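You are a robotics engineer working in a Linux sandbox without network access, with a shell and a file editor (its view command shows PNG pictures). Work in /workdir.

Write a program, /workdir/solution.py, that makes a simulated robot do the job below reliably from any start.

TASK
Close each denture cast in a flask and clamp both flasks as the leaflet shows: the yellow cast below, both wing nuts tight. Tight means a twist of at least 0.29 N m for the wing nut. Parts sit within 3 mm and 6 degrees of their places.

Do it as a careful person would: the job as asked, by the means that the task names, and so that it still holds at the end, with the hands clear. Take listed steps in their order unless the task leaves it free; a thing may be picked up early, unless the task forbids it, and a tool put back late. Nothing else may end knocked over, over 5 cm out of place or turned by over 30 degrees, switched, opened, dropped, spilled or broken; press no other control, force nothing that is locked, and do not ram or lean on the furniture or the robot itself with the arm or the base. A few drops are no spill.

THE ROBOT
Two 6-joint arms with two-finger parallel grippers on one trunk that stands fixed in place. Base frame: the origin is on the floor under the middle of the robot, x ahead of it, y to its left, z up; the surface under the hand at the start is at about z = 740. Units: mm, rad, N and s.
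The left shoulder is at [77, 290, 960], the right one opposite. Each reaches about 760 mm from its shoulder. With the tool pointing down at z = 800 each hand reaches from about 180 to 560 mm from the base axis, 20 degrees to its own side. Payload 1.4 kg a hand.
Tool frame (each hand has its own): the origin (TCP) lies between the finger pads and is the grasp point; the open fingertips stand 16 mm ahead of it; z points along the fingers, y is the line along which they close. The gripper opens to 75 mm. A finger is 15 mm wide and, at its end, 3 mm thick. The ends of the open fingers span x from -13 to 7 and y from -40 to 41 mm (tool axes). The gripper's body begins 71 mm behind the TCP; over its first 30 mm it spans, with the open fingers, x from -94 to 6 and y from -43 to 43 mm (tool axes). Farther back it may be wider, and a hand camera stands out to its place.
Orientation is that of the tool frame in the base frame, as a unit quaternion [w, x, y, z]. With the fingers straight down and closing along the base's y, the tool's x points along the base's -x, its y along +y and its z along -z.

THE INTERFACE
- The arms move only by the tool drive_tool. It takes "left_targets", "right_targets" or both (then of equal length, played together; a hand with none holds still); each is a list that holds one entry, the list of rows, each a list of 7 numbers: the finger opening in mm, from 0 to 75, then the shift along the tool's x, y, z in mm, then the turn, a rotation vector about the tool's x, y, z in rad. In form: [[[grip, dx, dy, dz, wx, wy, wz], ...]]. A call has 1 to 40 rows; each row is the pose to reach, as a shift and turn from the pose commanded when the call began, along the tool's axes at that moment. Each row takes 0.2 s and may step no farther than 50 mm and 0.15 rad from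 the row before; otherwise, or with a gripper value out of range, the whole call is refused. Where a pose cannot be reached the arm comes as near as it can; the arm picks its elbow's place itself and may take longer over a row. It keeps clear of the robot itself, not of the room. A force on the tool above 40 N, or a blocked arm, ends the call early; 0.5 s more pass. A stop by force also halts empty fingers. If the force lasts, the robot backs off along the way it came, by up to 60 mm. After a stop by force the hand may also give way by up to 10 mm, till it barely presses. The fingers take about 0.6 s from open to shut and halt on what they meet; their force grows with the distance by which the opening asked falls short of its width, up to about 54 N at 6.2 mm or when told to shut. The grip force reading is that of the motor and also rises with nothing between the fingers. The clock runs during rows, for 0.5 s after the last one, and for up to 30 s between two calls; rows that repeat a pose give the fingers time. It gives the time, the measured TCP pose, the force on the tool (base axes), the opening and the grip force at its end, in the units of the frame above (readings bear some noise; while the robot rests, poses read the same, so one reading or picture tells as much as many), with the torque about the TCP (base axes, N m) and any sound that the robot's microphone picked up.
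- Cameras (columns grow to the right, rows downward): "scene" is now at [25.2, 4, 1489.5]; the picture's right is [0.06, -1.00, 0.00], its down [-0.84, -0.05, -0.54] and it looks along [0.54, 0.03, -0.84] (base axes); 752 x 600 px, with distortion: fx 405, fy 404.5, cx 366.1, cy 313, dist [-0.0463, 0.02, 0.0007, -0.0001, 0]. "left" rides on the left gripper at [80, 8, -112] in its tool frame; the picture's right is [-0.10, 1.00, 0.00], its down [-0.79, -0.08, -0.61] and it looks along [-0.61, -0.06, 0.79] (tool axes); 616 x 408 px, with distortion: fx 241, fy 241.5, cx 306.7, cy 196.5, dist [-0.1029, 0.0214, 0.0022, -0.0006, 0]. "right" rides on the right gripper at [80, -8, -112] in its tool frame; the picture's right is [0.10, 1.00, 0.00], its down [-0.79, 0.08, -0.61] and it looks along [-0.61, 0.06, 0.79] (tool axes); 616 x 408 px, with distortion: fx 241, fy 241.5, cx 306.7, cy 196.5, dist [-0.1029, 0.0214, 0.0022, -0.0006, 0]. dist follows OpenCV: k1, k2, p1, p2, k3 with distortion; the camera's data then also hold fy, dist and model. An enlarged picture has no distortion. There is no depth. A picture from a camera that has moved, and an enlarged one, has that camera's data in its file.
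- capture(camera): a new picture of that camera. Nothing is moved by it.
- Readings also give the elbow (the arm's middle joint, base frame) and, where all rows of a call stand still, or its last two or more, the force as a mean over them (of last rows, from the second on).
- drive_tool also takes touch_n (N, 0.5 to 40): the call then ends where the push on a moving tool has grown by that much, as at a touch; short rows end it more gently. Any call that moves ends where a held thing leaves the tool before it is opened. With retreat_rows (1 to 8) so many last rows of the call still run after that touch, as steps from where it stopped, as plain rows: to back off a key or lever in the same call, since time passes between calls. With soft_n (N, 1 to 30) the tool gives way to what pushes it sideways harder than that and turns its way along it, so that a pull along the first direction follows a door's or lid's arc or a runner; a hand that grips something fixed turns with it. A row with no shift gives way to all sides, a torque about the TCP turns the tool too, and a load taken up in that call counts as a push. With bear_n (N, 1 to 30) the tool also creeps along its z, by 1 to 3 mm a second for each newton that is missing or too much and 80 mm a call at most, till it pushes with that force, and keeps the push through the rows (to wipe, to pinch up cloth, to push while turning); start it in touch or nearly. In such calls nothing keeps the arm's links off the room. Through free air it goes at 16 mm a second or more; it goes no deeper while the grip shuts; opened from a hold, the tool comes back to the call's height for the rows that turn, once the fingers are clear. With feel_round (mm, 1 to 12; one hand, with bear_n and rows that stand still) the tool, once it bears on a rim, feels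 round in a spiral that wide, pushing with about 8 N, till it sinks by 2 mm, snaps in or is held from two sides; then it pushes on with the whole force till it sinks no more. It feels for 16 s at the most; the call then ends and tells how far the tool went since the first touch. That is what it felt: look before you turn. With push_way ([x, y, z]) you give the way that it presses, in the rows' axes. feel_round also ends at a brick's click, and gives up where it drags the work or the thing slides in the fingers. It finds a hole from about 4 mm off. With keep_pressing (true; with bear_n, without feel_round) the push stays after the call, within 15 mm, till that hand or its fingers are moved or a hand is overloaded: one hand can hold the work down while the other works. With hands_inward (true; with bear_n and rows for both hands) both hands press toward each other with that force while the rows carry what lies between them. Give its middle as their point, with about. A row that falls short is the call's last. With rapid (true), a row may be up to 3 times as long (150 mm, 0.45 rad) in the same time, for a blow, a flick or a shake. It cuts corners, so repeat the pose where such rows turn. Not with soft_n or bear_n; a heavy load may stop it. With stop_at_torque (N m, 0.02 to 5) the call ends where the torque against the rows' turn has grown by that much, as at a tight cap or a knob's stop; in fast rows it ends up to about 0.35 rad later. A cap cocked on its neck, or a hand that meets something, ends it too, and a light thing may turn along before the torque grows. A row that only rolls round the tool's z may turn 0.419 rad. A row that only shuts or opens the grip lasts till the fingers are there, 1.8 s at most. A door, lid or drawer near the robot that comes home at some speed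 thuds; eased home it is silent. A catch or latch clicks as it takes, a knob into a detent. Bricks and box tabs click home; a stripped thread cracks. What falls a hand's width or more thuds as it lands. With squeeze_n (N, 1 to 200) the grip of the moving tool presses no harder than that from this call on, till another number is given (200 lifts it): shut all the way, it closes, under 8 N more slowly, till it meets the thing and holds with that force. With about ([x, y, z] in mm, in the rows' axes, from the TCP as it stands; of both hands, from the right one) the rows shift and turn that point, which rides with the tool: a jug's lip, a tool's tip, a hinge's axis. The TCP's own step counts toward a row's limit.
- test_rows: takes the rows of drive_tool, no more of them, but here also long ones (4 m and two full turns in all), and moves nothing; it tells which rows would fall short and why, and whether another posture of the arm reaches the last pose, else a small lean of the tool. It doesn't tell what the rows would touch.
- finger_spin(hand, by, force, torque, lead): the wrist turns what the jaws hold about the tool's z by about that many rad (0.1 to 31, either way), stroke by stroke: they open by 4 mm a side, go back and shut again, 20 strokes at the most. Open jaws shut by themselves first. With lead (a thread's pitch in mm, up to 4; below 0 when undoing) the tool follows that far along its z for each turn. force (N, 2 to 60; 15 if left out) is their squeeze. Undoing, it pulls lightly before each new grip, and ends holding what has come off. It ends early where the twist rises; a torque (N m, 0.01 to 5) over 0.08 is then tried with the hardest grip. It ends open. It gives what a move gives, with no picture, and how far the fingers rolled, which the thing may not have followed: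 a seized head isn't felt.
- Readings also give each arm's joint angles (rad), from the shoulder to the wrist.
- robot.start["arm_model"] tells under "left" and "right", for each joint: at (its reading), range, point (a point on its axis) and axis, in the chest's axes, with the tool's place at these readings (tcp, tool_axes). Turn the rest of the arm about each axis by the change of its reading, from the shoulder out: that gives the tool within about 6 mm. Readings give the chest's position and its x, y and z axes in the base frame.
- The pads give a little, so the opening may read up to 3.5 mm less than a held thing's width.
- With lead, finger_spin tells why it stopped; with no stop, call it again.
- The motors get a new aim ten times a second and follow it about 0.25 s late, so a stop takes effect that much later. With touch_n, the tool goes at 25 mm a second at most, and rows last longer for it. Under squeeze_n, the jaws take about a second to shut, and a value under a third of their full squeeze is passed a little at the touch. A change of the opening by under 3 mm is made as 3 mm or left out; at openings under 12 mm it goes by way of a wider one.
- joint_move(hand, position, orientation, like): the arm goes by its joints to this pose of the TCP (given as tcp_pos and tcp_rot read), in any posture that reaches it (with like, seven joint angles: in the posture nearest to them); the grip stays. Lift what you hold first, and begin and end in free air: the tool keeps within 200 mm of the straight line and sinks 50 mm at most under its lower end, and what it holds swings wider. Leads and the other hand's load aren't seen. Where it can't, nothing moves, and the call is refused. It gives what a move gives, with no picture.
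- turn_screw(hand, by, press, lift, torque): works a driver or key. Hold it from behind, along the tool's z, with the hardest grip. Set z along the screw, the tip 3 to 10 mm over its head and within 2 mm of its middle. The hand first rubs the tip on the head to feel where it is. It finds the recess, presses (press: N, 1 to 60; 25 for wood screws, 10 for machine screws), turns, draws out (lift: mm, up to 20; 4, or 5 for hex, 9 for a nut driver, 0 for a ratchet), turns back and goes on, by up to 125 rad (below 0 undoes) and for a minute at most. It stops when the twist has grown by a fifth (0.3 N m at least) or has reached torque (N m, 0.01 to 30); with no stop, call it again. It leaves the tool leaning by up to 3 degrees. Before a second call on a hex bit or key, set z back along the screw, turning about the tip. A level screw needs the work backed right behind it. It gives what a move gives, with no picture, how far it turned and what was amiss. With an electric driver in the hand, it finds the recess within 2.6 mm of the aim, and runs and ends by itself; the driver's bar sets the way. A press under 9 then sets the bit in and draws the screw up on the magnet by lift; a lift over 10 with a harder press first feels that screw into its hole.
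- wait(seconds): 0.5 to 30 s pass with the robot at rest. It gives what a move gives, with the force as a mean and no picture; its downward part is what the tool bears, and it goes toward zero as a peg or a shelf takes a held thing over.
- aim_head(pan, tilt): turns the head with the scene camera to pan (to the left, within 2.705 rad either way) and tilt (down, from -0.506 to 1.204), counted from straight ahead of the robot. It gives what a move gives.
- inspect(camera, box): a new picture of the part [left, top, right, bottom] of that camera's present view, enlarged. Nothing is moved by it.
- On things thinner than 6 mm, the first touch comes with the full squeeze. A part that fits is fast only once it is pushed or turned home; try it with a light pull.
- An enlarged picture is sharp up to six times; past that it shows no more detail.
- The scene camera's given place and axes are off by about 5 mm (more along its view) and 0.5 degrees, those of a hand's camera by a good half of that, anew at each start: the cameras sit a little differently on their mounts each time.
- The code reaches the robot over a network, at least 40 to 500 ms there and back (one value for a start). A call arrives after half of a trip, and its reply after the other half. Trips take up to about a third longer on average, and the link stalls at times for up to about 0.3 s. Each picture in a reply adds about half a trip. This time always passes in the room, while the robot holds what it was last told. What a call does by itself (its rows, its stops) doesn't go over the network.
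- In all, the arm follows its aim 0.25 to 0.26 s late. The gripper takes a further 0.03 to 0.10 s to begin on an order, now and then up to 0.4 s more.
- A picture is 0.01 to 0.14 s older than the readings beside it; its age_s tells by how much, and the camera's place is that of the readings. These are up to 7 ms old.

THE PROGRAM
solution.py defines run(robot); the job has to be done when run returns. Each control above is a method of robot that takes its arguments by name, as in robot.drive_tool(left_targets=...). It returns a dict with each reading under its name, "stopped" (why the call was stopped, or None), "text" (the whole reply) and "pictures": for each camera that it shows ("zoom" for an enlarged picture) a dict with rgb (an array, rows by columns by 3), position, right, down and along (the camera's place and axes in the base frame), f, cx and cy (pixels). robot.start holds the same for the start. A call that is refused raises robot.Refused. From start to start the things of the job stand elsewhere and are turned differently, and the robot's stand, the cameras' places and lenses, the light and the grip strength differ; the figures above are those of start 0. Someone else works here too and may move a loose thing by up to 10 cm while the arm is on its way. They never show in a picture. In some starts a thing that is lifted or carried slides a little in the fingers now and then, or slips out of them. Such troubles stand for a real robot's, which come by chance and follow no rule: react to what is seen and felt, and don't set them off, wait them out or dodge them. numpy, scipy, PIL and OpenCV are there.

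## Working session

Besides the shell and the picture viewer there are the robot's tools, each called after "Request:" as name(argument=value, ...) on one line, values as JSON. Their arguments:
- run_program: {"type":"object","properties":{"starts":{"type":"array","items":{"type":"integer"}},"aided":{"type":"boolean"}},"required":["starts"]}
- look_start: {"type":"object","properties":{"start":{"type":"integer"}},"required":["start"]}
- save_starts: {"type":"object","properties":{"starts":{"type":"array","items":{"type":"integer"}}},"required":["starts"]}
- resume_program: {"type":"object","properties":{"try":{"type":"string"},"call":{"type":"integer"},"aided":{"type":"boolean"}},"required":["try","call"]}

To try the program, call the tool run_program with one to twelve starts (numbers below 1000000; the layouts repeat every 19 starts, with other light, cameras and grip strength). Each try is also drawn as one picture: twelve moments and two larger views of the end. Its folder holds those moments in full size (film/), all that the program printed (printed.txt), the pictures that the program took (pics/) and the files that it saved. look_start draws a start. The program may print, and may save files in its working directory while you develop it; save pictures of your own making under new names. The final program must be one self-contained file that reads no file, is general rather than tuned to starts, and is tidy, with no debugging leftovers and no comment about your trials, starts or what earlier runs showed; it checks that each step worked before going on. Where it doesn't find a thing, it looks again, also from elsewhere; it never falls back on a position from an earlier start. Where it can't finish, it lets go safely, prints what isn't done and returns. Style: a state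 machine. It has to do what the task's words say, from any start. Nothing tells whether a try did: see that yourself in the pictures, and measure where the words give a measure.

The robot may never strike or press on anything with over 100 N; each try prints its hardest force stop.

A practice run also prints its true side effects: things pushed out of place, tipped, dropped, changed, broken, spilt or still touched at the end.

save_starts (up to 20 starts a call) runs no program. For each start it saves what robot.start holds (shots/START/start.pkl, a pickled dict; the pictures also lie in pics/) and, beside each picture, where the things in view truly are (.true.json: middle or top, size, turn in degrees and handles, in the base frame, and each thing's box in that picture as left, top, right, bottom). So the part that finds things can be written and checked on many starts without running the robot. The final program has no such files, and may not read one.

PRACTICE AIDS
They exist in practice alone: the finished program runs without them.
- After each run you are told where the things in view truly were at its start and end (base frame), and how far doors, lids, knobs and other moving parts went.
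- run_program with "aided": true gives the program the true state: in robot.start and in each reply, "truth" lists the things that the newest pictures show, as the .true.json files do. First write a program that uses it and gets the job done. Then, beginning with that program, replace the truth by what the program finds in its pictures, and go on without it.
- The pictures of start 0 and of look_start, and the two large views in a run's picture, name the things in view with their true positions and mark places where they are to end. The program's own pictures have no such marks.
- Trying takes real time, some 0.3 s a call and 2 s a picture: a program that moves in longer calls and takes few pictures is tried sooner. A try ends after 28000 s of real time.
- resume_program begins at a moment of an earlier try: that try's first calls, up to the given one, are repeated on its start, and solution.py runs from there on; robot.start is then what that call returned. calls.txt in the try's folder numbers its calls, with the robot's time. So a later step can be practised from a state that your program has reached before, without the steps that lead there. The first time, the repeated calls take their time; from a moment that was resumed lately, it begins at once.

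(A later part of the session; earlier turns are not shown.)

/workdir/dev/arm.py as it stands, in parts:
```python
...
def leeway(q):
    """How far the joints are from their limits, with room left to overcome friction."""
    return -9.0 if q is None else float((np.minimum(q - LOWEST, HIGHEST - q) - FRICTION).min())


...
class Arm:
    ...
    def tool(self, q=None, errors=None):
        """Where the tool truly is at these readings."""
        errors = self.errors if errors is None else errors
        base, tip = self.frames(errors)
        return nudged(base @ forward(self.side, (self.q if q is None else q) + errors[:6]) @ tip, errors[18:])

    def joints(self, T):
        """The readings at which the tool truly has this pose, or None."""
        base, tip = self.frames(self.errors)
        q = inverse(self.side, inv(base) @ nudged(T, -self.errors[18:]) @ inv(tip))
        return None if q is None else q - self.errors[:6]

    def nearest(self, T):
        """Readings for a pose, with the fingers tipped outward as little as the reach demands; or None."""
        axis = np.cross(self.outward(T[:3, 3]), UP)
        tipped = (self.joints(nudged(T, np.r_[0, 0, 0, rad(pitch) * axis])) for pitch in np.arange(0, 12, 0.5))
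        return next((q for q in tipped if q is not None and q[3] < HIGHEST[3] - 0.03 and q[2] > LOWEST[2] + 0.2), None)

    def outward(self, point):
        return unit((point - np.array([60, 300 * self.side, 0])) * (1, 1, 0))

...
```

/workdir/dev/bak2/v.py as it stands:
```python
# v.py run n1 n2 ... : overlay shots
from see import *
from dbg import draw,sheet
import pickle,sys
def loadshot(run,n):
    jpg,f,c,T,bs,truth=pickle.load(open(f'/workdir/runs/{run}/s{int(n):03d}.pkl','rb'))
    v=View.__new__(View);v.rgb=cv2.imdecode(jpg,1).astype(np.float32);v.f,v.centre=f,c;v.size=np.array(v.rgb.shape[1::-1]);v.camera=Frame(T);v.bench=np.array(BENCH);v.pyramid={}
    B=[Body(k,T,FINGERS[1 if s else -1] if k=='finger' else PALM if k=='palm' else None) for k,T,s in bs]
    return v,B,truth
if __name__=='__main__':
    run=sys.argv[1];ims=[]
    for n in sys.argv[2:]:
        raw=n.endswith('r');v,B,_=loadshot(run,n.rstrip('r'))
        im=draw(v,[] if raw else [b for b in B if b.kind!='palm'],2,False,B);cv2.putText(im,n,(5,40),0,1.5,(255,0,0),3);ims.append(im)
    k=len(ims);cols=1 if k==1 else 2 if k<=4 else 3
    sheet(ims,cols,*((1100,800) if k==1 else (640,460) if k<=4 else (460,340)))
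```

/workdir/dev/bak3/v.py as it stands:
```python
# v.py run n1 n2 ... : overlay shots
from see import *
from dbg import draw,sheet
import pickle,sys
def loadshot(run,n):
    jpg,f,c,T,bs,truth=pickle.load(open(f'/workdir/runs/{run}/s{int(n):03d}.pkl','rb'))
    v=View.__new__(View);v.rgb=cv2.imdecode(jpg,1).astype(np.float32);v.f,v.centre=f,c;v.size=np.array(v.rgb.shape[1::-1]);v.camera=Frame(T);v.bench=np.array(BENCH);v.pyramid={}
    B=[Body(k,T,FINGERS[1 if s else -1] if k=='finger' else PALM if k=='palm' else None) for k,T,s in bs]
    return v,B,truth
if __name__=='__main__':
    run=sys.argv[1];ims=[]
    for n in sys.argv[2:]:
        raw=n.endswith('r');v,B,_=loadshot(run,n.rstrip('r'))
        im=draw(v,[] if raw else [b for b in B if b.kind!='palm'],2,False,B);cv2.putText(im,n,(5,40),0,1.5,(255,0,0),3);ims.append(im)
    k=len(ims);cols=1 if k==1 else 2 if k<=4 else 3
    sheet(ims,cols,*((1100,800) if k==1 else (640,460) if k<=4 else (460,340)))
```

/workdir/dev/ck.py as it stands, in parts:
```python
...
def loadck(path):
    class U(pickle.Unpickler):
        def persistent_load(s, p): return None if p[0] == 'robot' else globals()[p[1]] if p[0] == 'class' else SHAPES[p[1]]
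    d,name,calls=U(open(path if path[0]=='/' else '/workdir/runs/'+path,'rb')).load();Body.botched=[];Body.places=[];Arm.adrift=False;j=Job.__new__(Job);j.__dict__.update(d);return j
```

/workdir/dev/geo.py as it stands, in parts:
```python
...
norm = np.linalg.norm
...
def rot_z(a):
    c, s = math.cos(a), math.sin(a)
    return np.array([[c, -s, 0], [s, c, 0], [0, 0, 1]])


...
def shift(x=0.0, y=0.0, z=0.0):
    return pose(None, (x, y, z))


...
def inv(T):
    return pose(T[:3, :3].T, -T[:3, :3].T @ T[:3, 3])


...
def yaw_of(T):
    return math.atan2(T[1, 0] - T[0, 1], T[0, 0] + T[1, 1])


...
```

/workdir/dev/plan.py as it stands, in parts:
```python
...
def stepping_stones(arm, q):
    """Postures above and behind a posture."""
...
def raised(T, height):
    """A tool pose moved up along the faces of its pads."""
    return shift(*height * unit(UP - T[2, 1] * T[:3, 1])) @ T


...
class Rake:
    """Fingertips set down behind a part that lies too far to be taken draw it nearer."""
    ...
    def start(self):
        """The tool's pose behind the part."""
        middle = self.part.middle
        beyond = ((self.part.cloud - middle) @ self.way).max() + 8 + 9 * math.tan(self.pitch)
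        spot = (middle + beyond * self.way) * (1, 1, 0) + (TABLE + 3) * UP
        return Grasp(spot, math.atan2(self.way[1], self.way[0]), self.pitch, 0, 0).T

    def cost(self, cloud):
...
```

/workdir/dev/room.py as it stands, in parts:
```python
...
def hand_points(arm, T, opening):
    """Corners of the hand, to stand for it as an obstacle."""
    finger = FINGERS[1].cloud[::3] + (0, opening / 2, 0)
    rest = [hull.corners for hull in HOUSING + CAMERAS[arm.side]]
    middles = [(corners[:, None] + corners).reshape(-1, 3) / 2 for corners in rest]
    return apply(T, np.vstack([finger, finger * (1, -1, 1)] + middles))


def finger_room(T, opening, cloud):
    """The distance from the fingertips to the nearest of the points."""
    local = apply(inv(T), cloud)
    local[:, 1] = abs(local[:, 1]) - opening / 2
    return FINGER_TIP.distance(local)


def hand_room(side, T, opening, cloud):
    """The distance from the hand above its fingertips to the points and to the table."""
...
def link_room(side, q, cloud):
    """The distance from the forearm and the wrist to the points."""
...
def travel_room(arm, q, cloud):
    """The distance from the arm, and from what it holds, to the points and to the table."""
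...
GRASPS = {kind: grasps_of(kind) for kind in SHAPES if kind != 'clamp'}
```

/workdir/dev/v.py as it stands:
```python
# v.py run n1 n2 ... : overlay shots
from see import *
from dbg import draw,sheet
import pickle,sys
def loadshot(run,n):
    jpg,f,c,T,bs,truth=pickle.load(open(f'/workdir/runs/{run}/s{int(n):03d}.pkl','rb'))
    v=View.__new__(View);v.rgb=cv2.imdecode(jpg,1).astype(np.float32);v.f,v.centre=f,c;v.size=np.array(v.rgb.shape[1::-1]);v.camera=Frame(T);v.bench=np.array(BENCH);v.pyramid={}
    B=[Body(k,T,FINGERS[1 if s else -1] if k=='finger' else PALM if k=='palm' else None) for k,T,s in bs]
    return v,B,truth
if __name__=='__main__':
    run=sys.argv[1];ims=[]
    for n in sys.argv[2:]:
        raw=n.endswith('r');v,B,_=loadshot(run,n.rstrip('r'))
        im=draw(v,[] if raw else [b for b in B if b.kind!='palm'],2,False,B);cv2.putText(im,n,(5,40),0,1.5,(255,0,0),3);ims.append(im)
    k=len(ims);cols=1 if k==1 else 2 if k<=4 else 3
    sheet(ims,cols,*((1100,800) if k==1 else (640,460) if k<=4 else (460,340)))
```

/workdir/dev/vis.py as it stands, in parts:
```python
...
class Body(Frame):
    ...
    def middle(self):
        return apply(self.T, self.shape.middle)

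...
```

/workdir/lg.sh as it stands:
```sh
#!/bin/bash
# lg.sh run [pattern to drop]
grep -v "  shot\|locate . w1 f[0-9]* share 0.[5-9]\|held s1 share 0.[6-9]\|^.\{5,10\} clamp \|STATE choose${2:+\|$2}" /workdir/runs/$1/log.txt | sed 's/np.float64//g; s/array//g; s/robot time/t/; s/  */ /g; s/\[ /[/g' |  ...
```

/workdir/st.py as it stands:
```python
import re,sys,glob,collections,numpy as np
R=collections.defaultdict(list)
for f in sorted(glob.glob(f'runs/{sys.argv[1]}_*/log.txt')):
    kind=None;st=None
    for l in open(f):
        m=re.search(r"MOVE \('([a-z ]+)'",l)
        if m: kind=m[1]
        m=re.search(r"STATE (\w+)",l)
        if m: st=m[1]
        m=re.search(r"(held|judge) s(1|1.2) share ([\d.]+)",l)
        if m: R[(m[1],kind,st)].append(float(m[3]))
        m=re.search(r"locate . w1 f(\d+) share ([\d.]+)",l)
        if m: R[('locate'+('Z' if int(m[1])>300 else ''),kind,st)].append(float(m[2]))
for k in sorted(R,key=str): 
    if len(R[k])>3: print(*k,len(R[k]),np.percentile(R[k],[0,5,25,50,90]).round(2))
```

View /workdir/m1.png

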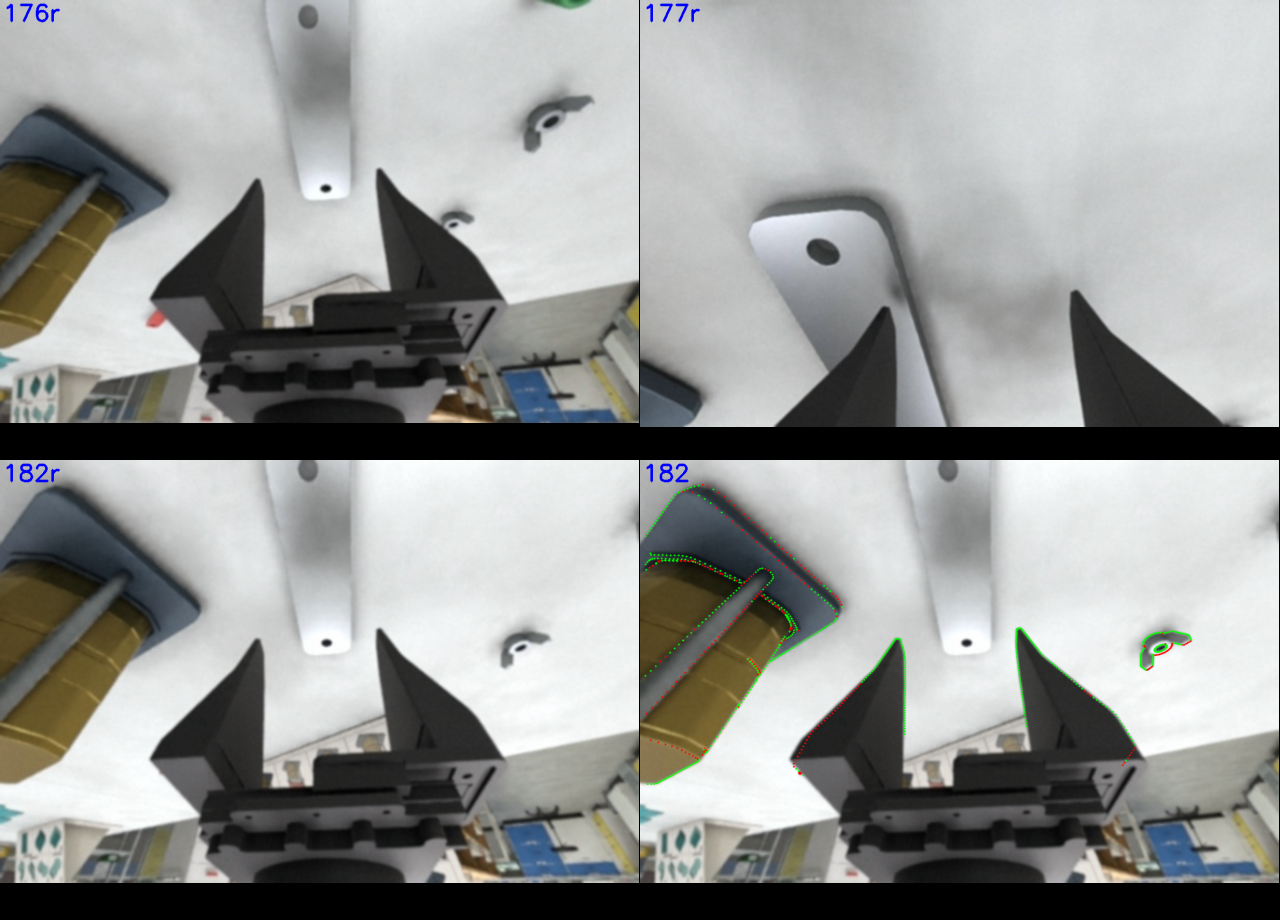

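```bash
cd /workdir/dev; cat ck.py; cat > t35.py <<'E'
from ck import *
import time
job=loadck('/workdir/runs/040_start80/ck56_set_down.pkl')
E
ls ../runs/040_start80/ck5*; sed -n 1,30p t17.py
```

```text
from job import *
import pickle
def loadck(path):
    class U(pickle.Unpickler):
        def persistent_load(s, p): return None if p[0] == 'robot' else globals()[p[1]] if p[0] == 'class' else SHAPES[p[1]]
    d,name,calls=U(open(path if path[0]=='/' else '/workdir/runs/'+path,'rb')).load();Body.botched=[];Body.places=[];Arm.adrift=False;j=Job.__new__(Job);j.__dict__.update(d);return j
../runs/040_start80/ck511_put_on.pkl
../runs/040_start80/ck523_leave.pkl
../runs/040_start80/ck526_check.pkl
../runs/040_start80/ck527_choose.pkl
../runs/040_start80/ck527_take.pkl
../runs/040_start80/ck537_set_down.pkl
../runs/040_start80/ck545_choose.pkl
../runs/040_start80/ck545_take.pkl
../runs/040_start80/ck555_put_on.pkl
../runs/040_start80/ck567_leave.pkl
../runs/040_start80/ck56_put_aside.pkl
../runs/040_start80/ck56_recover.pkl
../runs/040_start80/ck56_set_down.pkl
../runs/040_start80/ck570_check.pkl
../runs/040_start80/ck571_choose.pkl
../runs/040_start80/ck571_take.pkl
../runs/040_start80/ck581_put_on.pkl
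../runs/040_start80/ck5_survey.pkl
from plan import *
import pickle,time,sys
C=pickle.load(open('cache.pkl','rb'))
import plan
W=plan.way_to;M=[18]
def w2(a,g,b,c,m=18.):
    M[0]=m;return W(a,g,b,c,m)
PATHS=[]
plan.way_to=way_to=w2
def trav(arm,T,b,*wo):
    q=T if T.shape==(6,) else arm.joints(T)
    try:
        t=time.time();w=way_to(arm,q,b,b.cloud(*wo));n=len(w) if M[0]>17 else f'X{M[0]:.0f}'
        if arm.held:
            st=[arm.q,*w];P=np.array([apply(arm.tool(x)@arm.hold,arm.held.shape.middle*(1,1,0)) for a,c in zip(st,st[1:]) for x in np.linspace(a,c,12)])
            PATHS.append((s,arm.held.kind,P,b.free[cell_of(P)].min(),time.time()-t))
    except Trouble: n='X'
    arm.q=q;return str(n)
def do(m,b,arms):
    a=m.arm;s=''
    for o in arms:
        if o is not a and norm(o.q-PARKED[o.side])>.1: s+='p'+trav(o,PARKED[o.side],b)
    a.grip=a.opening=m.grasp.opening
    s+=trav(a,shift(z=45)@m.part.T@m.grasp.T,b)
    b.loose.remove(m.part);a.held=m.part;a.hold=inv(m.grasp.T);a.grip=0;a.opening=m.grasp.width
    up=STEPS[len(b.clamp.riders)][2]+15 if m.to_seat else 45
    s+=trav(a,shift(z=up)@m.goal@m.grasp.T,b)
    m.part.move(m.goal);(b.clamp.riders if m.to_seat else b.loose).append(m.part);a.held=None;a.grip=a.opening=m.grasp.width+9
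    return f"{m.part.kind[:3]}{'' if m.to_seat else '~'}{a.name[0].upper()}{m.cost:.1f}p{math.degrees(m.grasp.pitch):.0f}"+('['+s+']' if 'X' in s else '')
for s in map(int,sys.argv[1:]):
```

```bash
cd /workdir; ./lg.sh 040_start84 'locate\|held s\|  f [lr]' > /tmp/l84.txt; n=$(grep -n "RAKE" /tmp/l84.txt | head -1 | cut -d: -f1); sed -n "$((n-4)),$((n+40))p" /tmp/l84.txt; echo; ./lg.sh 040_start80 'locate\|held s\|  f [lr]' | grep "MOVE\|dragged" | sed -n 11,40p
```

```text
1578 c483 STATE check t 953.0
1579 c484 judge s1.2 share 0.52 seen 58 [-1.0 0.5 0.9 -0.4 -0.8 -0.0]
1579 c484 SITS spring [1.4 -0.9 0.0 -1.0 -1.2 0.0] [361.3 -67.3 881.7] None
1579 c484 MOVE None
1580 c484 RAKE None
1592 c486 STATE scout t 968.0
1592 c486 SCOUT [634.8 -234.9] ('right', ([574.6, -241.7, 858.9]))
1609 c488 sought [((0.84), 'yoke', ([635.6, -234.8, 745.9]), 0), ((0.08), 'yoke', ([820.1, -150.0, 745.8]), 0), ((0.25), 'yoke', ([704.2, -168.1, 787.8]), 21)] missing []
1609 c488 STATE scout t 973.7
1609 c488 MOVE None
1609 c488 RAKE None
1619 c489 STATE survey t 988.0
1624 c492 survey missing []
1624 c492 MOVE ('yoke', 'right', (9.4), 'p', 50, ([634.0, -234.0]), ([480.0, -230.0]))
1624 c492 STATE take t 988.0
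1638 c500 at grasp [-0.4 1.4 -0.9 0.6 2.6 -0.6]
1640 c501 gripped yoke 25.8 of 26 force 52.2
1644 c503 STATE set_down t 1008.9
1663 c510 MOVE ('yoke', 'right', (0.7), 'p', 10, ([485.0, -232.0]), True)
1663 c510 STATE take t 1023.1
1672 c515 at grasp [-0.6 0.0 1.2 0.0 -0.1 0.1]
1673 c516 gripped yoke 25.8 of 26 force 53.0
1676 c518 STATE put_on t 1036.6
1707 c523 overlook [-0.2 -0.1 -0.4 0.0 -0.1 0.0] ((0.6798654430089408), (631.1640618562559)) ((0.9112080135101003), (136.3734243004092))
1707 c523 line up [-0.2 -0.1 -3.9 1.0 -1.0 -0.4] step [0.0 9.5 0.0 0.0 0.0 -6.1]
1712 c526 overlook [0.0 -0.3 -0.1 0.0 0.0 -0.0] ((0.6681686721155793), (626.7315699968057)) ((0.9048673712253743), (136.38120217362206))
1713 c526 line up [0.2 -0.2 -3.7 1.0 -1.1 -0.0] step [0.0 8.9 0.0 0.0 0.0 0.0]
1717 c529 overlook [-0.1 -0.2 -0.2 0.0 -0.0 -0.0] ((0.6596546141237852), (586.1420969278689)) ((0.8864880845180516), (138.06022921617733))
1718 c529 line up [0.5 -0.2 1.9 1.0 -1.0 -0.1] step [0.0 0.0 0.0 0.0 0.0 0.0]
1728 c531 sink 14.35 12.78 [-0.6 0.6 1.6 -0.1 -1.2 -0.3] [0.6 0.7 -2.0]
1728 c531 lowered [0.6 -0.6 -1.6 0.1 1.2 0.3] [0.6 0.7 -2.0]
1732 c533 overlook [-0.2 -0.0 -0.3 0.0 -0.1 0.0] ((0.6792102700814712), (533.080824856582)) ((0.9468648949561354), (118.43500548518733))
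1732 c533 seen [0.5 0.0 -2.0 -0.5 1.3 0.3] None
1732 c533 STATE leave t 1061.0
1740 c536 STATE check t 1065.9
1741 c537 judge s1.2 share 0.90 seen 108 [0.0 -0.3 -1.4 -0.8 -0.1 0.1]
1741 c537 SITS yoke [0.5 0.3 -0.6 0.2 1.4 0.2] [360.3 -0.7 912.3] None
1742 c537 MOVE ('nut', 'left', (1.2), 'p', 0, ([457.0, 246.0]), True)
1742 c537 STATE take t 1065.9
1756 c544 at grasp [-0.7 -0.5 -0.8 0.0 -0.0 0.3]
1757 c545 gripped nut 18.9 of 20 force 52.7
1761 c547 STATE put_on t 1087.8
1781 c551 line up [0.6 1.4 -6.7 -1.0 -1.8 -0.0] step [0.0 17.7 0.0 0.0 8.0 -3.4]
1784 c553 line up [0.5 0.7 0.4 -1.0 -2.0 0.0] step [0.0 0.0 0.0 0.0 4.5 0.0]
1787 c555 line up [-0.2 -0.5 0.8 -1.0 -1.7 0.0] step [0.0 0.0 0.0 0.0 0.0 0.0]

1239 c224 MOVE ('spring', 'right', (10.1), 'p', 0, ([361.0, -53.0]), ([390.0, -290.0]))
1359 c245 MOVE ('spring', 'right', (11.1), 'p', 0, ([358.0, -80.0]), ([390.0, -290.0]))
1492 c268 MOVE ('spring', 'right', (12.1), 'p', 0, ([358.0, -21.0]), ([390.0, -290.0]))
1613 c290 MOVE ('spring', 'left', (13.1), 'p', 0, ([361.0, 11.0]), ([480.0, 280.0]))
1688 c316 dragged [-1.9 0.6 0.0 0.0 0.0 1.8] [([4.8, -4.6, -4.9]), ([-0.3, 0.9, -2.1])]
1712 c326 MOVE ('bottom', 'left', (4.5), 'p', 0, ([389.0, 312.0]), ([389.0, 341.0]))
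1745 c341 MOVE ('bottom', 'left', (1.2), 'p', 0, ([388.0, 341.0]), True)
1806 c368 MOVE ('yellow cast', 'right', (2.6), 'p', 0, ([319.0, -504.0]), True)
1866 c393 MOVE ('ring', 'left', (1.3), 'p', 0, ([327.0, 200.0]), True)
1943 c421 MOVE ('lid', 'right', (0.4), 'p', 0, ([491.0, -361.0]), True)
2016 c452 MOVE ('bottom', 'left', (1.1), 'p', 0, ([522.0, 33.0]), True)
2088 c475 MOVE ('blue cast', 'right', (3.1), 'p', 10, ([503.0, -515.0]), True)
2158 c499 MOVE ('ring', 'left', (0.9), 'p', 0, ([470.0, 186.0]), True)
2225 c527 MOVE ('lid', 'right', (2.6), 'p', 0, ([352.0, -393.0]), ([360.0, -411.0]))
2265 c545 MOVE ('lid', 'right', (0.4), 'p', 0, ([358.0, -410.0]), True)
2340 c571 MOVE ('plate', 'right', (3.7), 'p', 10, ([420.0, -560.0]), True)
2521 c618 MOVE ('spring', 'left', (1.9), 'p', 10, ([479.0, 279.0]), True)
2603 c645 MOVE ('spring', 'left', (2.3), 'p', 20, ([566.0, 220.0]), True)
2681 c670 MOVE ('yoke', 'right', (5.5), 'p', 44, ([611.0, -379.0]), ([480.0, -350.0]))
2724 c692 MOVE ('yoke', 'right', (0.7), 'p', 10, ([486.0, -352.0]), True)
2824 c730 MOVE ('nut', 'left', (4.8), 'p', 30, ([622.0, 233.0]), ([480.0, 220.0]))
2866 c750 MOVE ('nut', 'left', (1.3), 'p', 0, ([481.0, 221.0]), True)
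3515 c905 MOVE ('nut', 'right', (7.1), 'p', 50, ([625.0, -33.0]), ([480.0, -170.0]))
3559 c926 MOVE ('nut', 'right', (1.2), 'p', 0, ([485.0, -172.0]), True)
```

```bash
cd /workdir/dev; cat > t35.py <<'E'
from ck import *
import time
j=loadck('040_start80/ck56_set_down.pkl')
m=j.move;arm=m.arm;b=j.bench
print(arm.q, arm.tool()[:3,3], m.goal[:3,3], math.degrees(m.grasp.pitch))
goal=arm.nearest(shift(z=28)@m.goal@inv(arm.hold));print(goal.round(2), leeway(goal))
other=j.hands.other(arm)
cloud=np.vstack([b.cloud(),hand_points(other,other.tool(),other.opening)])
print(travel_room(arm,arm.q,cloud),travel_room(arm,goal,cloud))
for q in (arm.q,goal):
    print('stones',[(arm.tool(s)[:3,3].round(),round(travel_room(arm,s,cloud))) for s in stepping_stones(arm,q)])
for s in np.linspace(0,1,11):
    q=arm.q+s*(goal-arm.q);T=arm.tool(q)
    print(T[:3,3].round(),round(travel_room(arm,q,cloud)),round(hand_room(arm.side,T,20,cloud)),round(link_room(arm.side,q,cloud)))
print([(x.kind,x.middle.round()) for x in b.bodies])
E
python3 t35.py; cat > t36.py <<'E'
from ck import *
j=loadck('040_start84/ck484_choose.pkl')
b=j.bench;part=[p for p in b.loose if p.kind=='yoke'][0]
print(part.middle,math.degrees(yaw_of(part.T)),[(x.kind,x.middle.round()) for x in b.loose], len(b.tall), b.tall[:,:2].min(0), b.tall[:,:2].max(0))
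cloud=b.cloud(part);arm=j.arms[1]
out=arm.outward(part.middle)
for way in [rot_z(t)@out for t in (0,-.35,.35)]+[part.T[:3,1]*np.sign(part.T[:3,1]@out)]:
    surplus = norm(part.middle[:2] - (60, 300 * arm.side)) - 450
    for pitch in np.radians([30,38,45,52,58,64]):
        r=Rake(arm,part,way,pitch,surplus)
        T=r.start();q=arm.joints(T)
        print(way.round(2),round(math.degrees(pitch)),T[:3,3].round(),r.cost(cloud),q if q is None else q.round(2),round(leeway(q),2),round(leeway(arm.joints(raised(T,45))),2),round(hand_room(-1,T,60,cloud)),round(finger_room(T,60,cloud)))
for g in GRASPS['yoke']:
    T=part.T@g.T;q=arm.joints(T)
    if q is not None and leeway(q)>-.1: print(round(math.degrees(g.pitch)),g.T[:3,3].round(),q.round(2),round(leeway(q),3),round(leeway(arm.joints(raised(T,45))),3),round(hand_room(-1,T,g.opening,cloud)))
E
python3 t36.py
```

```text
[ 0.5  1.1  1.0  1.1  0.0 -0.7] [442.9 -49.5 788.9] [ 450.0 -290.0  740.0] 0.0
[-0.0  0.8  1.4  0.9  0.0 -0.2] 0.573908250874895
21.439114114049858 28.000000000000227
stones [(array([443.0, -49.0, 824.0]), 38), (array([443.0, -49.0, 869.0]), 38), (array([393.0, -82.0, 814.0]), 46), (array([383.0, -49.0, 814.0]), 46), (array([ 342.0, -115.0,  814.0]), 17), (array([323.0, -49.0, 814.0]), 46), (array([368.0, -99.0, 879.0]), 39), (array([353.0, -49.0, 879.0]), 60), (array([443.0, -49.0, 939.0]), 60), (array([ 393.0,  -82.0, 1009.0]), 60), (array([ 383.0,  -49.0, 1009.0]), 60)]
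stones [(array([ 450.0, -290.0,  830.0]), 45), (array([ 450.0, -290.0,  875.0]), 45), (array([ 390.0, -292.0,  820.0]), 45), (array([ 390.0, -290.0,  820.0]), 44), (array([ 330.0, -293.0,  820.0]), 53), (array([ 330.0, -290.0,  820.0]), 53), (array([ 360.0, -293.0,  885.0]), 54), (array([ 360.0, -290.0,  885.0]), 52), (array([ 450.0, -290.0,  945.0]), 60), (array([ 390.0, -292.0, 1015.0]), 60), (array([ 390.0, -290.0, 1015.0]), 60)]
[443.0 -49.0 789.0] 21 38 60
[450.0 -74.0 790.0] 19 19 39
[457.0 -98.0 791.0] 6 6 15
[ 461.0 -123.0  792.0] -8 -6 -8
[ 464.0 -147.0  792.0] -24 -14 -24
[ 465.0 -172.0  793.0] -24 -16 -24
[ 465.0 -196.0  794.0] -7 2 -7
[ 464.0 -220.0  794.0] -1 -1 15
[ 461.0 -244.0  795.0] 10 18 39
[ 456.0 -268.0  795.0] 17 42 60
[ 450.0 -290.0  795.0] 28 45 60
[('clamp', array([ 482.0, -184.0,  838.0])), ('yoke', array([ 610.0, -379.0,  746.0])), ('ring', array([470.0, 186.0, 756.0])), ('ring', array([326.0, 199.0, 756.0])), ('lid', array([ 351.0, -392.0,  745.0])), ('lid', array([ 492.0, -359.0,  745.0])), ('bottom', array([522.0,  34.0, 753.0])), ('nut', array([625.0, -32.0, 751.0])), ('nut', array([622.0, 233.0, 751.0])), ('spring', array([565.0, 221.0, 755.0])), ('yellow cast', array([ 319.0, -506.0,  754.0])), ('blue cast', array([ 505.0, -514.0,  754.0])), ('plate', array([ 421.0, -560.0,  745.0])), ('bottom', array([388.0, 311.0, 753.0]))]
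[ 634.8 -234.9  745.8] 75.04449663474843 [('yoke', array([ 635.0, -235.0,  746.0])), ('nut', array([457.0, 246.0, 751.0])), ('nut', array([671.0, 309.0, 751.0]))] 1780 [ 680.0 -238.6] [948.1 257.3]
[1.0 0.1 0.0] 30 [ 682.0 -230.0  759.0] inf None -9.0 -9.0 -16 1
[1.0 0.1 0.0] 38 [ 683.0 -230.0  759.0] inf [ 0.1  1.3  0.8  0.4 -0.0  0.0] 0.32 0.27 -6 1
[1.0 0.1 0.0] 45 [ 684.0 -229.0  758.0] inf [ 0.1  1.2  1.1  0.1 -0.0  0.0] 0.61 0.59 3 1
[1.0 0.1 0.0] 52 [ 685.0 -229.0  757.0] inf [ 0.1  1.1  1.3 -0.1 -0.0  0.0] 0.79 0.79 6 1
[1.0 0.1 0.0] 58 [ 688.0 -229.0  756.0] inf [ 0.1  1.1  1.4 -0.3 -0.0  0.0] 0.9 0.91 -8 1
[1.0 0.1 0.0] 64 [ 691.0 -229.0  755.0] inf [ 0.1  1.1  1.4 -0.5 -0.0  0.0] 0.9 1.0 -25 1
[ 1.0 -0.2  0.0] 30 [ 657.0 -240.0  759.0] inf [ 0.1  1.3  0.6  0.7 -0.2 -0.3] 0.15 0.04 -5 9
[ 1.0 -0.2  0.0] 38 [ 658.0 -240.0  759.0] inf [ 0.2  1.2  1.0  0.3 -0.3 -0.3] 0.55 0.51 2 10
[ 1.0 -0.2  0.0] 45 [ 659.0 -241.0  758.0] inf [ 0.2  1.1  1.2  0.1 -0.3 -0.3] 0.76 0.75 11 10
[ 1.0 -0.2  0.0] 52 [ 660.0 -241.0  757.0] inf [ 0.2  1.1  1.4 -0.1 -0.3 -0.2] 0.92 0.92 9 10
[ 1.0 -0.2  0.0] 58 [ 663.0 -242.0  756.0] inf [ 0.2  1.1  1.5 -0.3 -0.4 -0.2] 0.97 1.03 -8 10
[ 1.0 -0.2  0.0] 64 [ 666.0 -242.0  755.0] inf [ 0.2  1.1  1.6 -0.5 -0.4 -0.2] 0.95 1.07 -25 10
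[0.9 0.5 0.0] 30 [ 697.0 -204.0  759.0] inf None -9.0 -9.0 -18 2
[0.9 0.5 0.0] 38 [ 697.0 -204.0  759.0] inf None -9.0 -9.0 -18 0
[0.9 0.5 0.0] 45 [ 698.0 -203.0  758.0] inf [0.1 1.3 0.8 0.3 0.2 0.3] 0.33 0.3 -10 0
[0.9 0.5 0.0] 52 [ 700.0 -202.0  757.0] inf [0.1 1.2 1.0 0.0 0.2 0.2] 0.57 0.57 -2 0
[0.9 0.5 0.0] 58 [ 702.0 -201.0  756.0] inf [ 0.1  1.2  1.2 -0.2  0.3  0.2] 0.7 0.72 -8 0
[0.9 0.5 0.0] 64 [ 705.0 -200.0  755.0] inf [ 0.1  1.2  1.3 -0.4  0.3  0.2] 0.79 0.82 -25 0
[ 1.0 -0.3 -0.0] 30 [ 655.0 -240.0  759.0] inf [ 0.1  1.3  0.7  0.7 -0.2 -0.3] 0.18 0.07 -5 10
[ 1.0 -0.3 -0.0] 38 [ 656.0 -241.0  759.0] inf [ 0.2  1.1  1.0  0.3 -0.3 -0.3] 0.56 0.52 3 11
[ 1.0 -0.3 -0.0] 45 [ 657.0 -241.0  758.0] inf [ 0.2  1.1  1.2  0.1 -0.3 -0.3] 0.77 0.75 12 11
[ 1.0 -0.3 -0.0] 52 [ 658.0 -241.0  757.0] inf [ 0.2  1.1  1.4 -0.1 -0.4 -0.3] 0.92 0.92 9 11
[ 1.0 -0.3 -0.0] 58 [ 661.0 -242.0  756.0] inf [ 0.2  1.1  1.5 -0.3 -0.4 -0.2] 0.97 1.03 -8 11
[ 1.0 -0.3 -0.0] 64 [ 664.0 -243.0  755.0] inf [ 0.2  1.1  1.6 -0.5 -0.4 -0.2] 0.95 1.07 -25 11
50 [-8.0  0.0 15.0] [-0.1  1.4  0.5  1.0  0.8  1.3] 0.04 -0.056 12
50 [-20.0   0.0  15.0] [-0.1  1.4  0.5  1.0  0.8  1.3] 0.055 -0.035 12
50 [ 4.0  0.0 15.0] [-0.0  1.4  0.5  1.0  0.8  1.2] 0.015 -0.098 12
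44 [-32.0   0.0  16.0] [-0.1  1.4  0.4  1.1  0.7  1.3] -0.064 -9.0 26
50 [-33.0   0.0  15.0] [-0.1  1.4  0.5  1.0  0.8  1.3] 0.061 -0.027 12
50 [17.0  0.0 15.0] [-0.0  1.5  0.4  1.0  0.8  1.2] -0.03 -9.0 12
44 [-52.0   0.0  16.0] [-0.1  1.4  0.4  1.1  0.7  1.4] -0.028 -9.0 26
50 [-53.0   0.0  15.0] [-0.1  1.4  0.5  1.1  0.8  1.4] 0.052 -0.043 12
```

```bash
cd /workdir; ./lg.sh 040_start81 '  f [lr]' > /tmp/l.txt; n=$(grep -n "plate is not well" /tmp/l.txt | head -1 | cut -d: -f1); sed -n "$((n-26)),$((n+30))p" /tmp/l.txt | cut -c1-170; echo; ./lg.sh 040_start79 '  f [lr]' > /tmp/l.txt; n=$(grep -n "sits badly" /tmp/l.txt | head -1 | cut -d: -f1); sed -n "$((n-12)),$((n+16))p" /tmp/l.txt | cut -c1-170;  echo; ./lg.sh 040_start83 '  f [lr]' > /tmp/l.txt; n=$(grep -n "not well" /tmp/l.txt | head -1 | cut -d: -f1); sed -n "$((n-10)),$((n+10))p" /tmp/l.txt | cut -c1-170
```

```text
1279 c383 MOVE ('plate', 'right', (3.5), 'p', 10, ([360.0, -498.0]), True)
1279 c383 STATE take t 844.6
1291 c388 at grasp [0.6 0.0 0.8 0.0 0.2 -0.0]
1293 c389 gripped plate 47.9 of 48 force 50.9
1298 c391 STATE put_on t 861.7
1311 c392 STOPPED stopped in row 7 (right hand): the held thing left the tool; the commanded pose is now the measured one [168.9, 545.7, 1022.6] [457.9, -397.5, 798.8]
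1311 c392 TEXT ['stopped in row 7 (right hand): the held thing left the tool; the commanded pose is now the measured one']
1312 c393 TROUBLE Stopped('stopped in row 7 (right hand): the held thing left the tool; the commanded pose is now the measured one')
1312 c393 STATE recover t 870.9
1359 c397 sought [((0.37), 'plate', ([411.3, -447.9, 744.9]), 0), ((0.37), 'plate', ([402.6, -436.2, 773.8]), 47), ((0.19), 'plate', ([708.0, -33.3, 744.9]), 0), ((0.22),
1359 c397 STATE survey t 875.8
1379 c401 survey missing ['plate']
1392 c407 survey missing ['plate']
1405 c413 survey missing ['plate']
1406 c413 STATE scout t 911.7
1406 c413 SCOUT [405.0 -442.5] ('right', ([432.7, -454.0, 870.0]))
1445 c415 sought [((0.51), 'plate', ([410.5, -448.4, 744.9]), 0), ((0.57), 'plate', ([406.6, -448.5, 758.8]), 7), ((0.23), 'plate', ([811.1, -286.6, 744.9]), 0), ((0.34),
1445 c415 STATE scout t 917.6
1445 c415 MOVE ('plate', 'right', (3.5), 'p', 10, ([406.0, -448.0]), True)
1445 c415 STATE take t 917.6
1456 c417 judge s2 share 0.63 seen 91 [0.4 -0.1 -1.1 0.5 1.2 0.3]
1459 c419 locate r w1 f400 share 0.44 seen 93 [-0.2 -0.3 0.2 -0.0 -0.0 0.0]
1463 c422 at grasp [0.0 0.2 -0.7 -0.0 0.1 0.4]
1464 c423 gripped plate 0.0 of 48 force 38.2
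1468 c427 judge s2 share 0.59 seen 64 [-0.1 -0.1 -0.9 -0.3 -0.3 0.2]
1468 c427 judge s5 share 0.68 seen 65 [0.4 -1.0 -4.6 -3.7 -0.8 0.5]
1468 c427 TROUBLE Trouble('the plate is not well in the hand')
1468 c427 STATE recover t 949.3
1468 c427 STATE survey t 949.3
1475 c431 survey missing []
1476 c431 MOVE ('plate', 'right', (4.5), 'p', 10, ([402.0, -441.0]), True)
1476 c431 STATE take t 953.7
1482 c433 judge s2 share 0.63 seen 82 [6.8 -4.0 0.9 -0.1 0.3 -0.1]
1485 c435 locate r w1 f386 share 0.48 seen 92 [-1.7 0.4 0.4 -0.0 -0.0 0.0]
1490 c438 at grasp [-0.4 0.9 -0.1 0.0 -0.2 -0.1]
1491 c439 gripped plate 0.0 of 48 force 39.7
1496 c443 TROUBLE Trouble('the plate is not well in the hand')
1496 c443 STATE recover t 974.8
1496 c443 STATE survey t 974.8
1505 c447 survey missing []
1507 c447 MOVE ('plate', 'right', (5.5), 'p', 10, ([409.0, -449.0]), True)
1507 c447 STATE take t 979.1
1519 c452 at grasp [1.3 -0.2 0.7 -0.0 -0.2 -0.1]
1521 c453 gripped plate 47.9 of 48 force 50.5
1526 c455 STATE put_on t 995.3
1571 c461 overlook [0.4 -0.4 0.1 -0.0 0.1 0.1] ((0.6113066678116958), (515.8971428608032)) ((0.8549426725539248), (121.43925857573981))
1571 c461 line up [-0.7 0.0 -2.1 1.1 -1.5 -0.3] step [0.0 5.3 0.0 0.0 0.0 -7.5]
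1577 c464 overlook [0.3 0.1 0.0 -0.0 0.1 0.0] ((0.6164878392183438), (509.16817509566863)) ((0.8611315237226227), (121.84209362573631))
1577 c464 line up [-0.4 0.1 -1.5 1.2 -1.7 0.2] step [0.0 0.0 0.0 0.0 0.0 0.0]
1587 c466 sink 50.25 25.21 [-0.5 0.4 25.0 -0.7 0.1 -0.5] [0.5 0.0 -4.0]
1594 c467 sink 25.04 20.17 [-0.5 0.6 4.9 -0.5 -0.3 -0.5] [1.0 -1.0 1.4]
1599 c468 sink 4.87 1.77 [-0.5 0.6 3.1 -0.4 -0.2 -0.4] [1.8 0.6 5.7]
1611 c469 sink 3.09 -0.99 [0.9 -0.7 4.1 -0.0 -0.5 -0.5] [0.5 0.0 -1.8]
1622 c470 sink 4.08 0.15 [1.6 -1.3 3.9 0.2 -0.4 -0.7] [-0.3 -0.8 -3.4]
1622 c470 lowered [-1.6 1.3 -3.9 -0.2 0.4 0.7] [-0.3 -0.8 -3.4]
1628 c472 overlook [0.2 0.7 -0.1 -0.1 0.0 0.1] ((0.5926722049627622), (335.7191457629307)) ((0.5743589702347228), (112.34876999091601))
1628 c472 seen [0.4 1.6 -0.6 -0.5 0.6 0.7] None

 697 c195 STATE take t 402.0
 719 c201 at grasp [-0.5 0.2 -1.4 -0.0 0.0 0.4]
 721 c202 gripped bottom 8.2 of 7.1 force 51.0
 726 c204 STATE put_on t 424.0
 749 c208 line up [2.9 -1.8 -1.5 -1.0 -1.5 -0.1] step [0.0 0.0 0.0 -13.7 0.0 -5.6]
 752 c210 line up [-0.6 0.7 -0.5 -0.2 -0.5 0.3] step [0.0 0.0 0.0 0.0 0.0 0.0]
 755 c211 lowered [-2.1 -0.0 -1.6 -0.4 0.0 0.4] [1.0 0.0 -5.1]
 757 c212 seen [-2.4 -0.0 -1.7 -0.4 0.0 0.4] None
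 757 c212 STATE leave t 440.9
 761 c215 STATE check t 445.2
 763 c216 judge s1.2 share 0.80 seen 294 [1.4 1.8 -2.0 -0.2 0.3 -0.2]
 763 c216 SITS bottom [-3.8 -1.8 0.4 -0.1 -0.2 0.6] [348.5 -27.5 812.4] None
 763 c216 TROUBLE Trouble('the bottom sits badly')
 763 c216 STATE recover t 445.2
 765 c217 STATE survey t 447.8
 773 c221 survey missing []
 774 c221 MOVE ('bottom', 'left', (0.8), 'p', 0, ([349.0, -28.0]), True)
 774 c221 STATE take t 453.3
 784 c224 judge s2 share 0.91 seen 318 [0.1 -0.1 -0.2 -0.2 -0.3 -0.0]
 790 c228 at grasp [-0.5 -0.1 1.4 0.0 0.1 -0.4]
 792 c229 gripped bottom 8.9 of 7.1 force 50.8
 798 c231 held s1 share 0.40 seen 250 [-2.6 -4.6 0.8 0.8 -0.7 -2.2]
 799 c231 held s2.5 share 0.73 seen 251 [-4.4 -6.0 -1.4 -0.3 0.8 -5.8]
 799 c231 STATE put_on t 475.8
 812 c234 line up [3.4 -4.8 -7.5 -1.6 -1.6 -0.2] step [0.0 19.0 0.0 -22.3 0.0 0.0]
 815 c236 line up [0.8 -1.1 -0.7 -0.7 -1.1 -0.2] step [0.0 0.0 0.0 -5.2 0.0 0.0]
 818 c238 line up [-0.5 0.8 -0.8 -0.2 -0.9 -0.2] step [0.0 0.0 0.0 0.0 0.0 0.0]
 822 c239 lowered [0.6 1.5 -0.3 -0.3 -0.9 -0.1] [-0.2 1.9 -4.7]
 823 c240 seen [-0.5 1.2 -0.2 -0.3 -0.6 -0.4] None

1219 c354 STATE check t 732.7
1220 c355 judge s1.2 share 0.75 seen 70 [-0.5 0.3 0.4 0.3 0.2 0.0]
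1220 c355 SITS spring [0.4 0.3 0.9 -1.1 -0.5 0.0] [358.6 63.7 880.8] None
1222 c355 MOVE ('spring', 'left', (2.4), 'p', 20, ([557.0, 417.0]), True)
1222 c355 STATE take t 732.7
1237 c362 at grasp [0.7 0.3 -0.5 -0.4 0.1 0.3]
1239 c363 gripped spring 19.9 of 20.6 force 21.1
1242 c365 held s1 share 0.29 seen 57 [0.1 0.0 1.1 0.4 0.7 -0.0]
1243 c365 held s2.5 share 0.35 seen 69 [-2.6 -0.1 2.3 1.6 2.0 -0.1]
1243 c365 held s5 share 0.36 seen 71 [-3.2 -0.1 2.6 1.5 2.3 0.2]
1251 c370 TROUBLE Trouble('the spring is not well in the hand')
1251 c370 STATE recover t 760.4
1251 c370 STATE survey t 760.4
1259 c374 survey missing []
1260 c374 MOVE ('spring', 'left', (2.4), 'p', 20, ([553.0, 416.0]), True)
1260 c374 STATE take t 765.4
1272 c379 at grasp [-0.5 -0.2 -0.2 0.1 -0.1 -0.2]
1274 c380 gripped spring 19.9 of 20.6 force 24.9
1278 c382 held s1 share 0.45 seen 69 [-0.1 -0.0 0.1 0.1 -1.8 0.1]
1278 c382 STATE put_on t 783.1
1318 c386 held s1 share 0.53 seen 71 [-0.1 -0.0 0.1 -0.8 -0.0 0.0]
```

```bash
cd /workdir; python3 st.py 040
```

```text
held blue cast put_on 51 [0.6  0.66 0.72 0.75 0.78]
held blue cast take 18 [0.5  0.55 0.64 0.68 0.74]
held bottom put_on 101 [0.61 0.64 0.71 0.78 0.87]
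held bottom take 41 [0.36 0.4  0.73 0.77 0.86]
held lid put_on 148 [0.64 0.77 0.79 0.81 0.86]
held lid take 32 [0.63 0.69 0.8  0.86 0.9 ]
held nut put_on 99 [0.48 0.52 0.58 0.6  0.67]
held nut take 42 [0.57 0.6  0.62 0.63 0.81]
held plate put_on 60 [0.57 0.61 0.66 0.7  0.75]
held plate take 25 [0.65 0.67 0.71 0.74 0.81]
held ring put_on 115 [0.67 0.71 0.77 0.8  0.86]
held ring take 29 [0.3  0.43 0.79 0.88 0.92]
held spring put_on 97 [0.4  0.45 0.55 0.65 0.71]
held spring take 46 [0.29 0.39 0.52 0.61 0.7 ]
held yellow cast put_on 74 [0.63 0.67 0.75 0.78 0.8 ]
held yellow cast take 16 [0.54 0.6  0.67 0.73 0.79]
held yoke put_on 69 [0.73 0.78 0.82 0.84 0.87]
held yoke take 16 [0.68 0.81 0.85 0.87 0.91]
judge blue cast check 12 [0.69 0.72 0.75 0.76 0.79]
judge bottom check 25 [0.7  0.72 0.78 0.82 0.85]
judge lid check 24 [0.83 0.83 0.84 0.85 0.89]
judge nut wind 360 [0.35 0.51 0.64 0.72 0.81]
judge plate check 12 [0.83 0.84 0.86 0.88 0.93]
judge ring check 24 [0.77 0.77 0.79 0.83 0.89]
judge spring check 24 [0.52 0.55 0.6  0.68 0.75]
judge yellow cast check 12 [0.68 0.71 0.76 0.76 0.78]
judge yoke check 12 [0.78 0.79 0.81 0.85 0.91]
locate blue cast put_on 12 [0.83 0.85 0.87 0.88 0.94]
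locate blue cast set_down 12 [0.79 0.8  0.82 0.88 0.91]
locate blue cast take 18 [0.75 0.77 0.81 0.85 0.91]
locate bottom pull 6 [0.8  0.8  0.81 0.82 0.85]
locate bottom put_on 25 [0.63 0.7  0.76 0.8  0.91]
locate bottom set_down 29 [0.63 0.68 0.83 0.86 0.93]
locate bottom take 41 [0.76 0.8  0.85 0.88 0.9 ]
locate lid put_on 24 [0.74 0.78 0.81 0.84 0.88]
locate lid set_down 14 [0.68 0.72 0.79 0.88 0.98]
locate lid take 32 [0.75 0.8  0.83 0.86 0.93]
locate nut put_on 24 [0.65 0.67 0.69 0.76 0.92]
locate nut set_down 31 [0.5  0.59 0.76 0.82 0.89]
locate nut take 42 [0.49 0.66 0.68 0.8  0.93]
locate nut wind 25 [0.61 0.62 0.68 0.7  0.73]
locate plate pull 14 [0.79 0.79 0.81 0.82 0.84]
locate plate put_on 12 [0.65 0.69 0.76 0.79 0.82]
locate plate set_down 24 [0.65 0.72 0.82 0.84 0.88]
locate plate take 39 [0.58 0.7  0.73 0.78 0.89]
locate ring put_on 24 [0.72 0.73 0.76 0.8  0.84]
locate ring set_down 10 [0.83 0.84 0.85 0.86 0.9 ]
locate ring take 29 [0.67 0.71 0.81 0.87 0.92]
locate spring put_aside 22 [0.83 0.83 0.86 0.87 0.9 ]
locate spring put_on 24 [0.55 0.69 0.79 0.81 0.88]
locate spring rake 6 [0.98 0.98 0.98 0.98 0.99]
locate spring set_down 20 [0.74 0.81 0.86 0.88 0.93]
locate spring take 48 [0.7  0.73 0.82 0.86 0.89]
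locate yellow cast put_on 12 [0.79 0.8  0.84 0.85 0.88]
locate yellow cast set_down 8 [0.78 0.78 0.82 0.87 0.89]
locate yellow cast take 16 [0.77 0.78 0.82 0.86 0.9 ]
locate yoke put_on 12 [0.54 0.6  0.66 0.72 0.78]
locate yoke set_down 7 [0.6  0.62 0.73 0.89 0.99]
locate yoke take 17 [0.62 0.68 0.83 0.95 0.99]
locateZ blue cast check 12 [0.68 0.68 0.72 0.74 0.76]
locateZ blue cast put_on 51 [0.68 0.69 0.75 0.77 0.8 ]
locateZ blue cast take 18 [0.66 0.68 0.74 0.78 0.81]
locateZ bottom check 25 [0.57 0.61 0.65 0.7  0.79]
locateZ bottom put_on 101 [0.51 0.57 0.63 0.7  0.83]
locateZ bottom take 41 [0.65 0.67 0.76 0.8  0.86]
locateZ lid check 24 [0.47 0.49 0.52 0.53 0.58]
locateZ lid put_on 148 [0.4  0.45 0.55 0.59 0.65]
locateZ lid take 32 [0.6  0.66 0.72 0.75 0.82]
locateZ nut put_on 99 [0.43 0.49 0.56 0.71 0.83]
locateZ nut take 42 [0.43 0.44 0.53 0.63 0.75]
locateZ nut wind 357 [0.32 0.51 0.56 0.61 0.71]
locateZ plate check 12 [0.69 0.7  0.71 0.72 0.77]
locateZ plate put_on 60 [0.62 0.64 0.7  0.88 0.94]
locateZ plate take 28 [0.   0.45 0.59 0.74 0.89]
locateZ ring check 24 [0.58 0.58 0.62 0.66 0.71]
locateZ ring put_on 115 [0.46 0.57 0.62 0.66 0.72]
locateZ ring take 29 [0.64 0.67 0.75 0.8  0.86]
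locateZ spring check 24 [0.35 0.53 0.62 0.7  0.84]
locateZ spring put_on 97 [0.43 0.48 0.64 0.7  0.83]
locateZ spring take 46 [0.52 0.54 0.64 0.68 0.76]
locateZ yellow cast check 12 [0.66 0.67 0.68 0.69 0.71]
locateZ yellow cast put_on 74 [0.61 0.64 0.66 0.69 0.74]
locateZ yellow cast take 16 [0.62 0.7  0.77 0.82 0.84]
locateZ yoke check 12 [0.76 0.77 0.8  0.83 0.86]
locateZ yoke put_on 69 [0.72 0.75 0.81 0.83 0.88]
locateZ yoke take 17 [0.86 0.86 0.9  0.92 0.95]
```

```bash
cd /workdir; grep "c39[6-9] \|c40[0-1] \|c41[4-9] " runs/040_start81/log.txt | grep shot
```

```text
1359 c397   shot 182 around
1379 c401   shot 183 survey
1379 c401   shot 184 survey
1379 c401   shot 185 survey
1445 c415   shot 192 around
1456 c417   shot 193 fit
1456 c417   shot 194 around
1459 c419   shot 195 at
```

```bash
cd /workdir/dev; python3 v.py 040_start81 182r 183r 192r 195r
```

```text
(no output)
```

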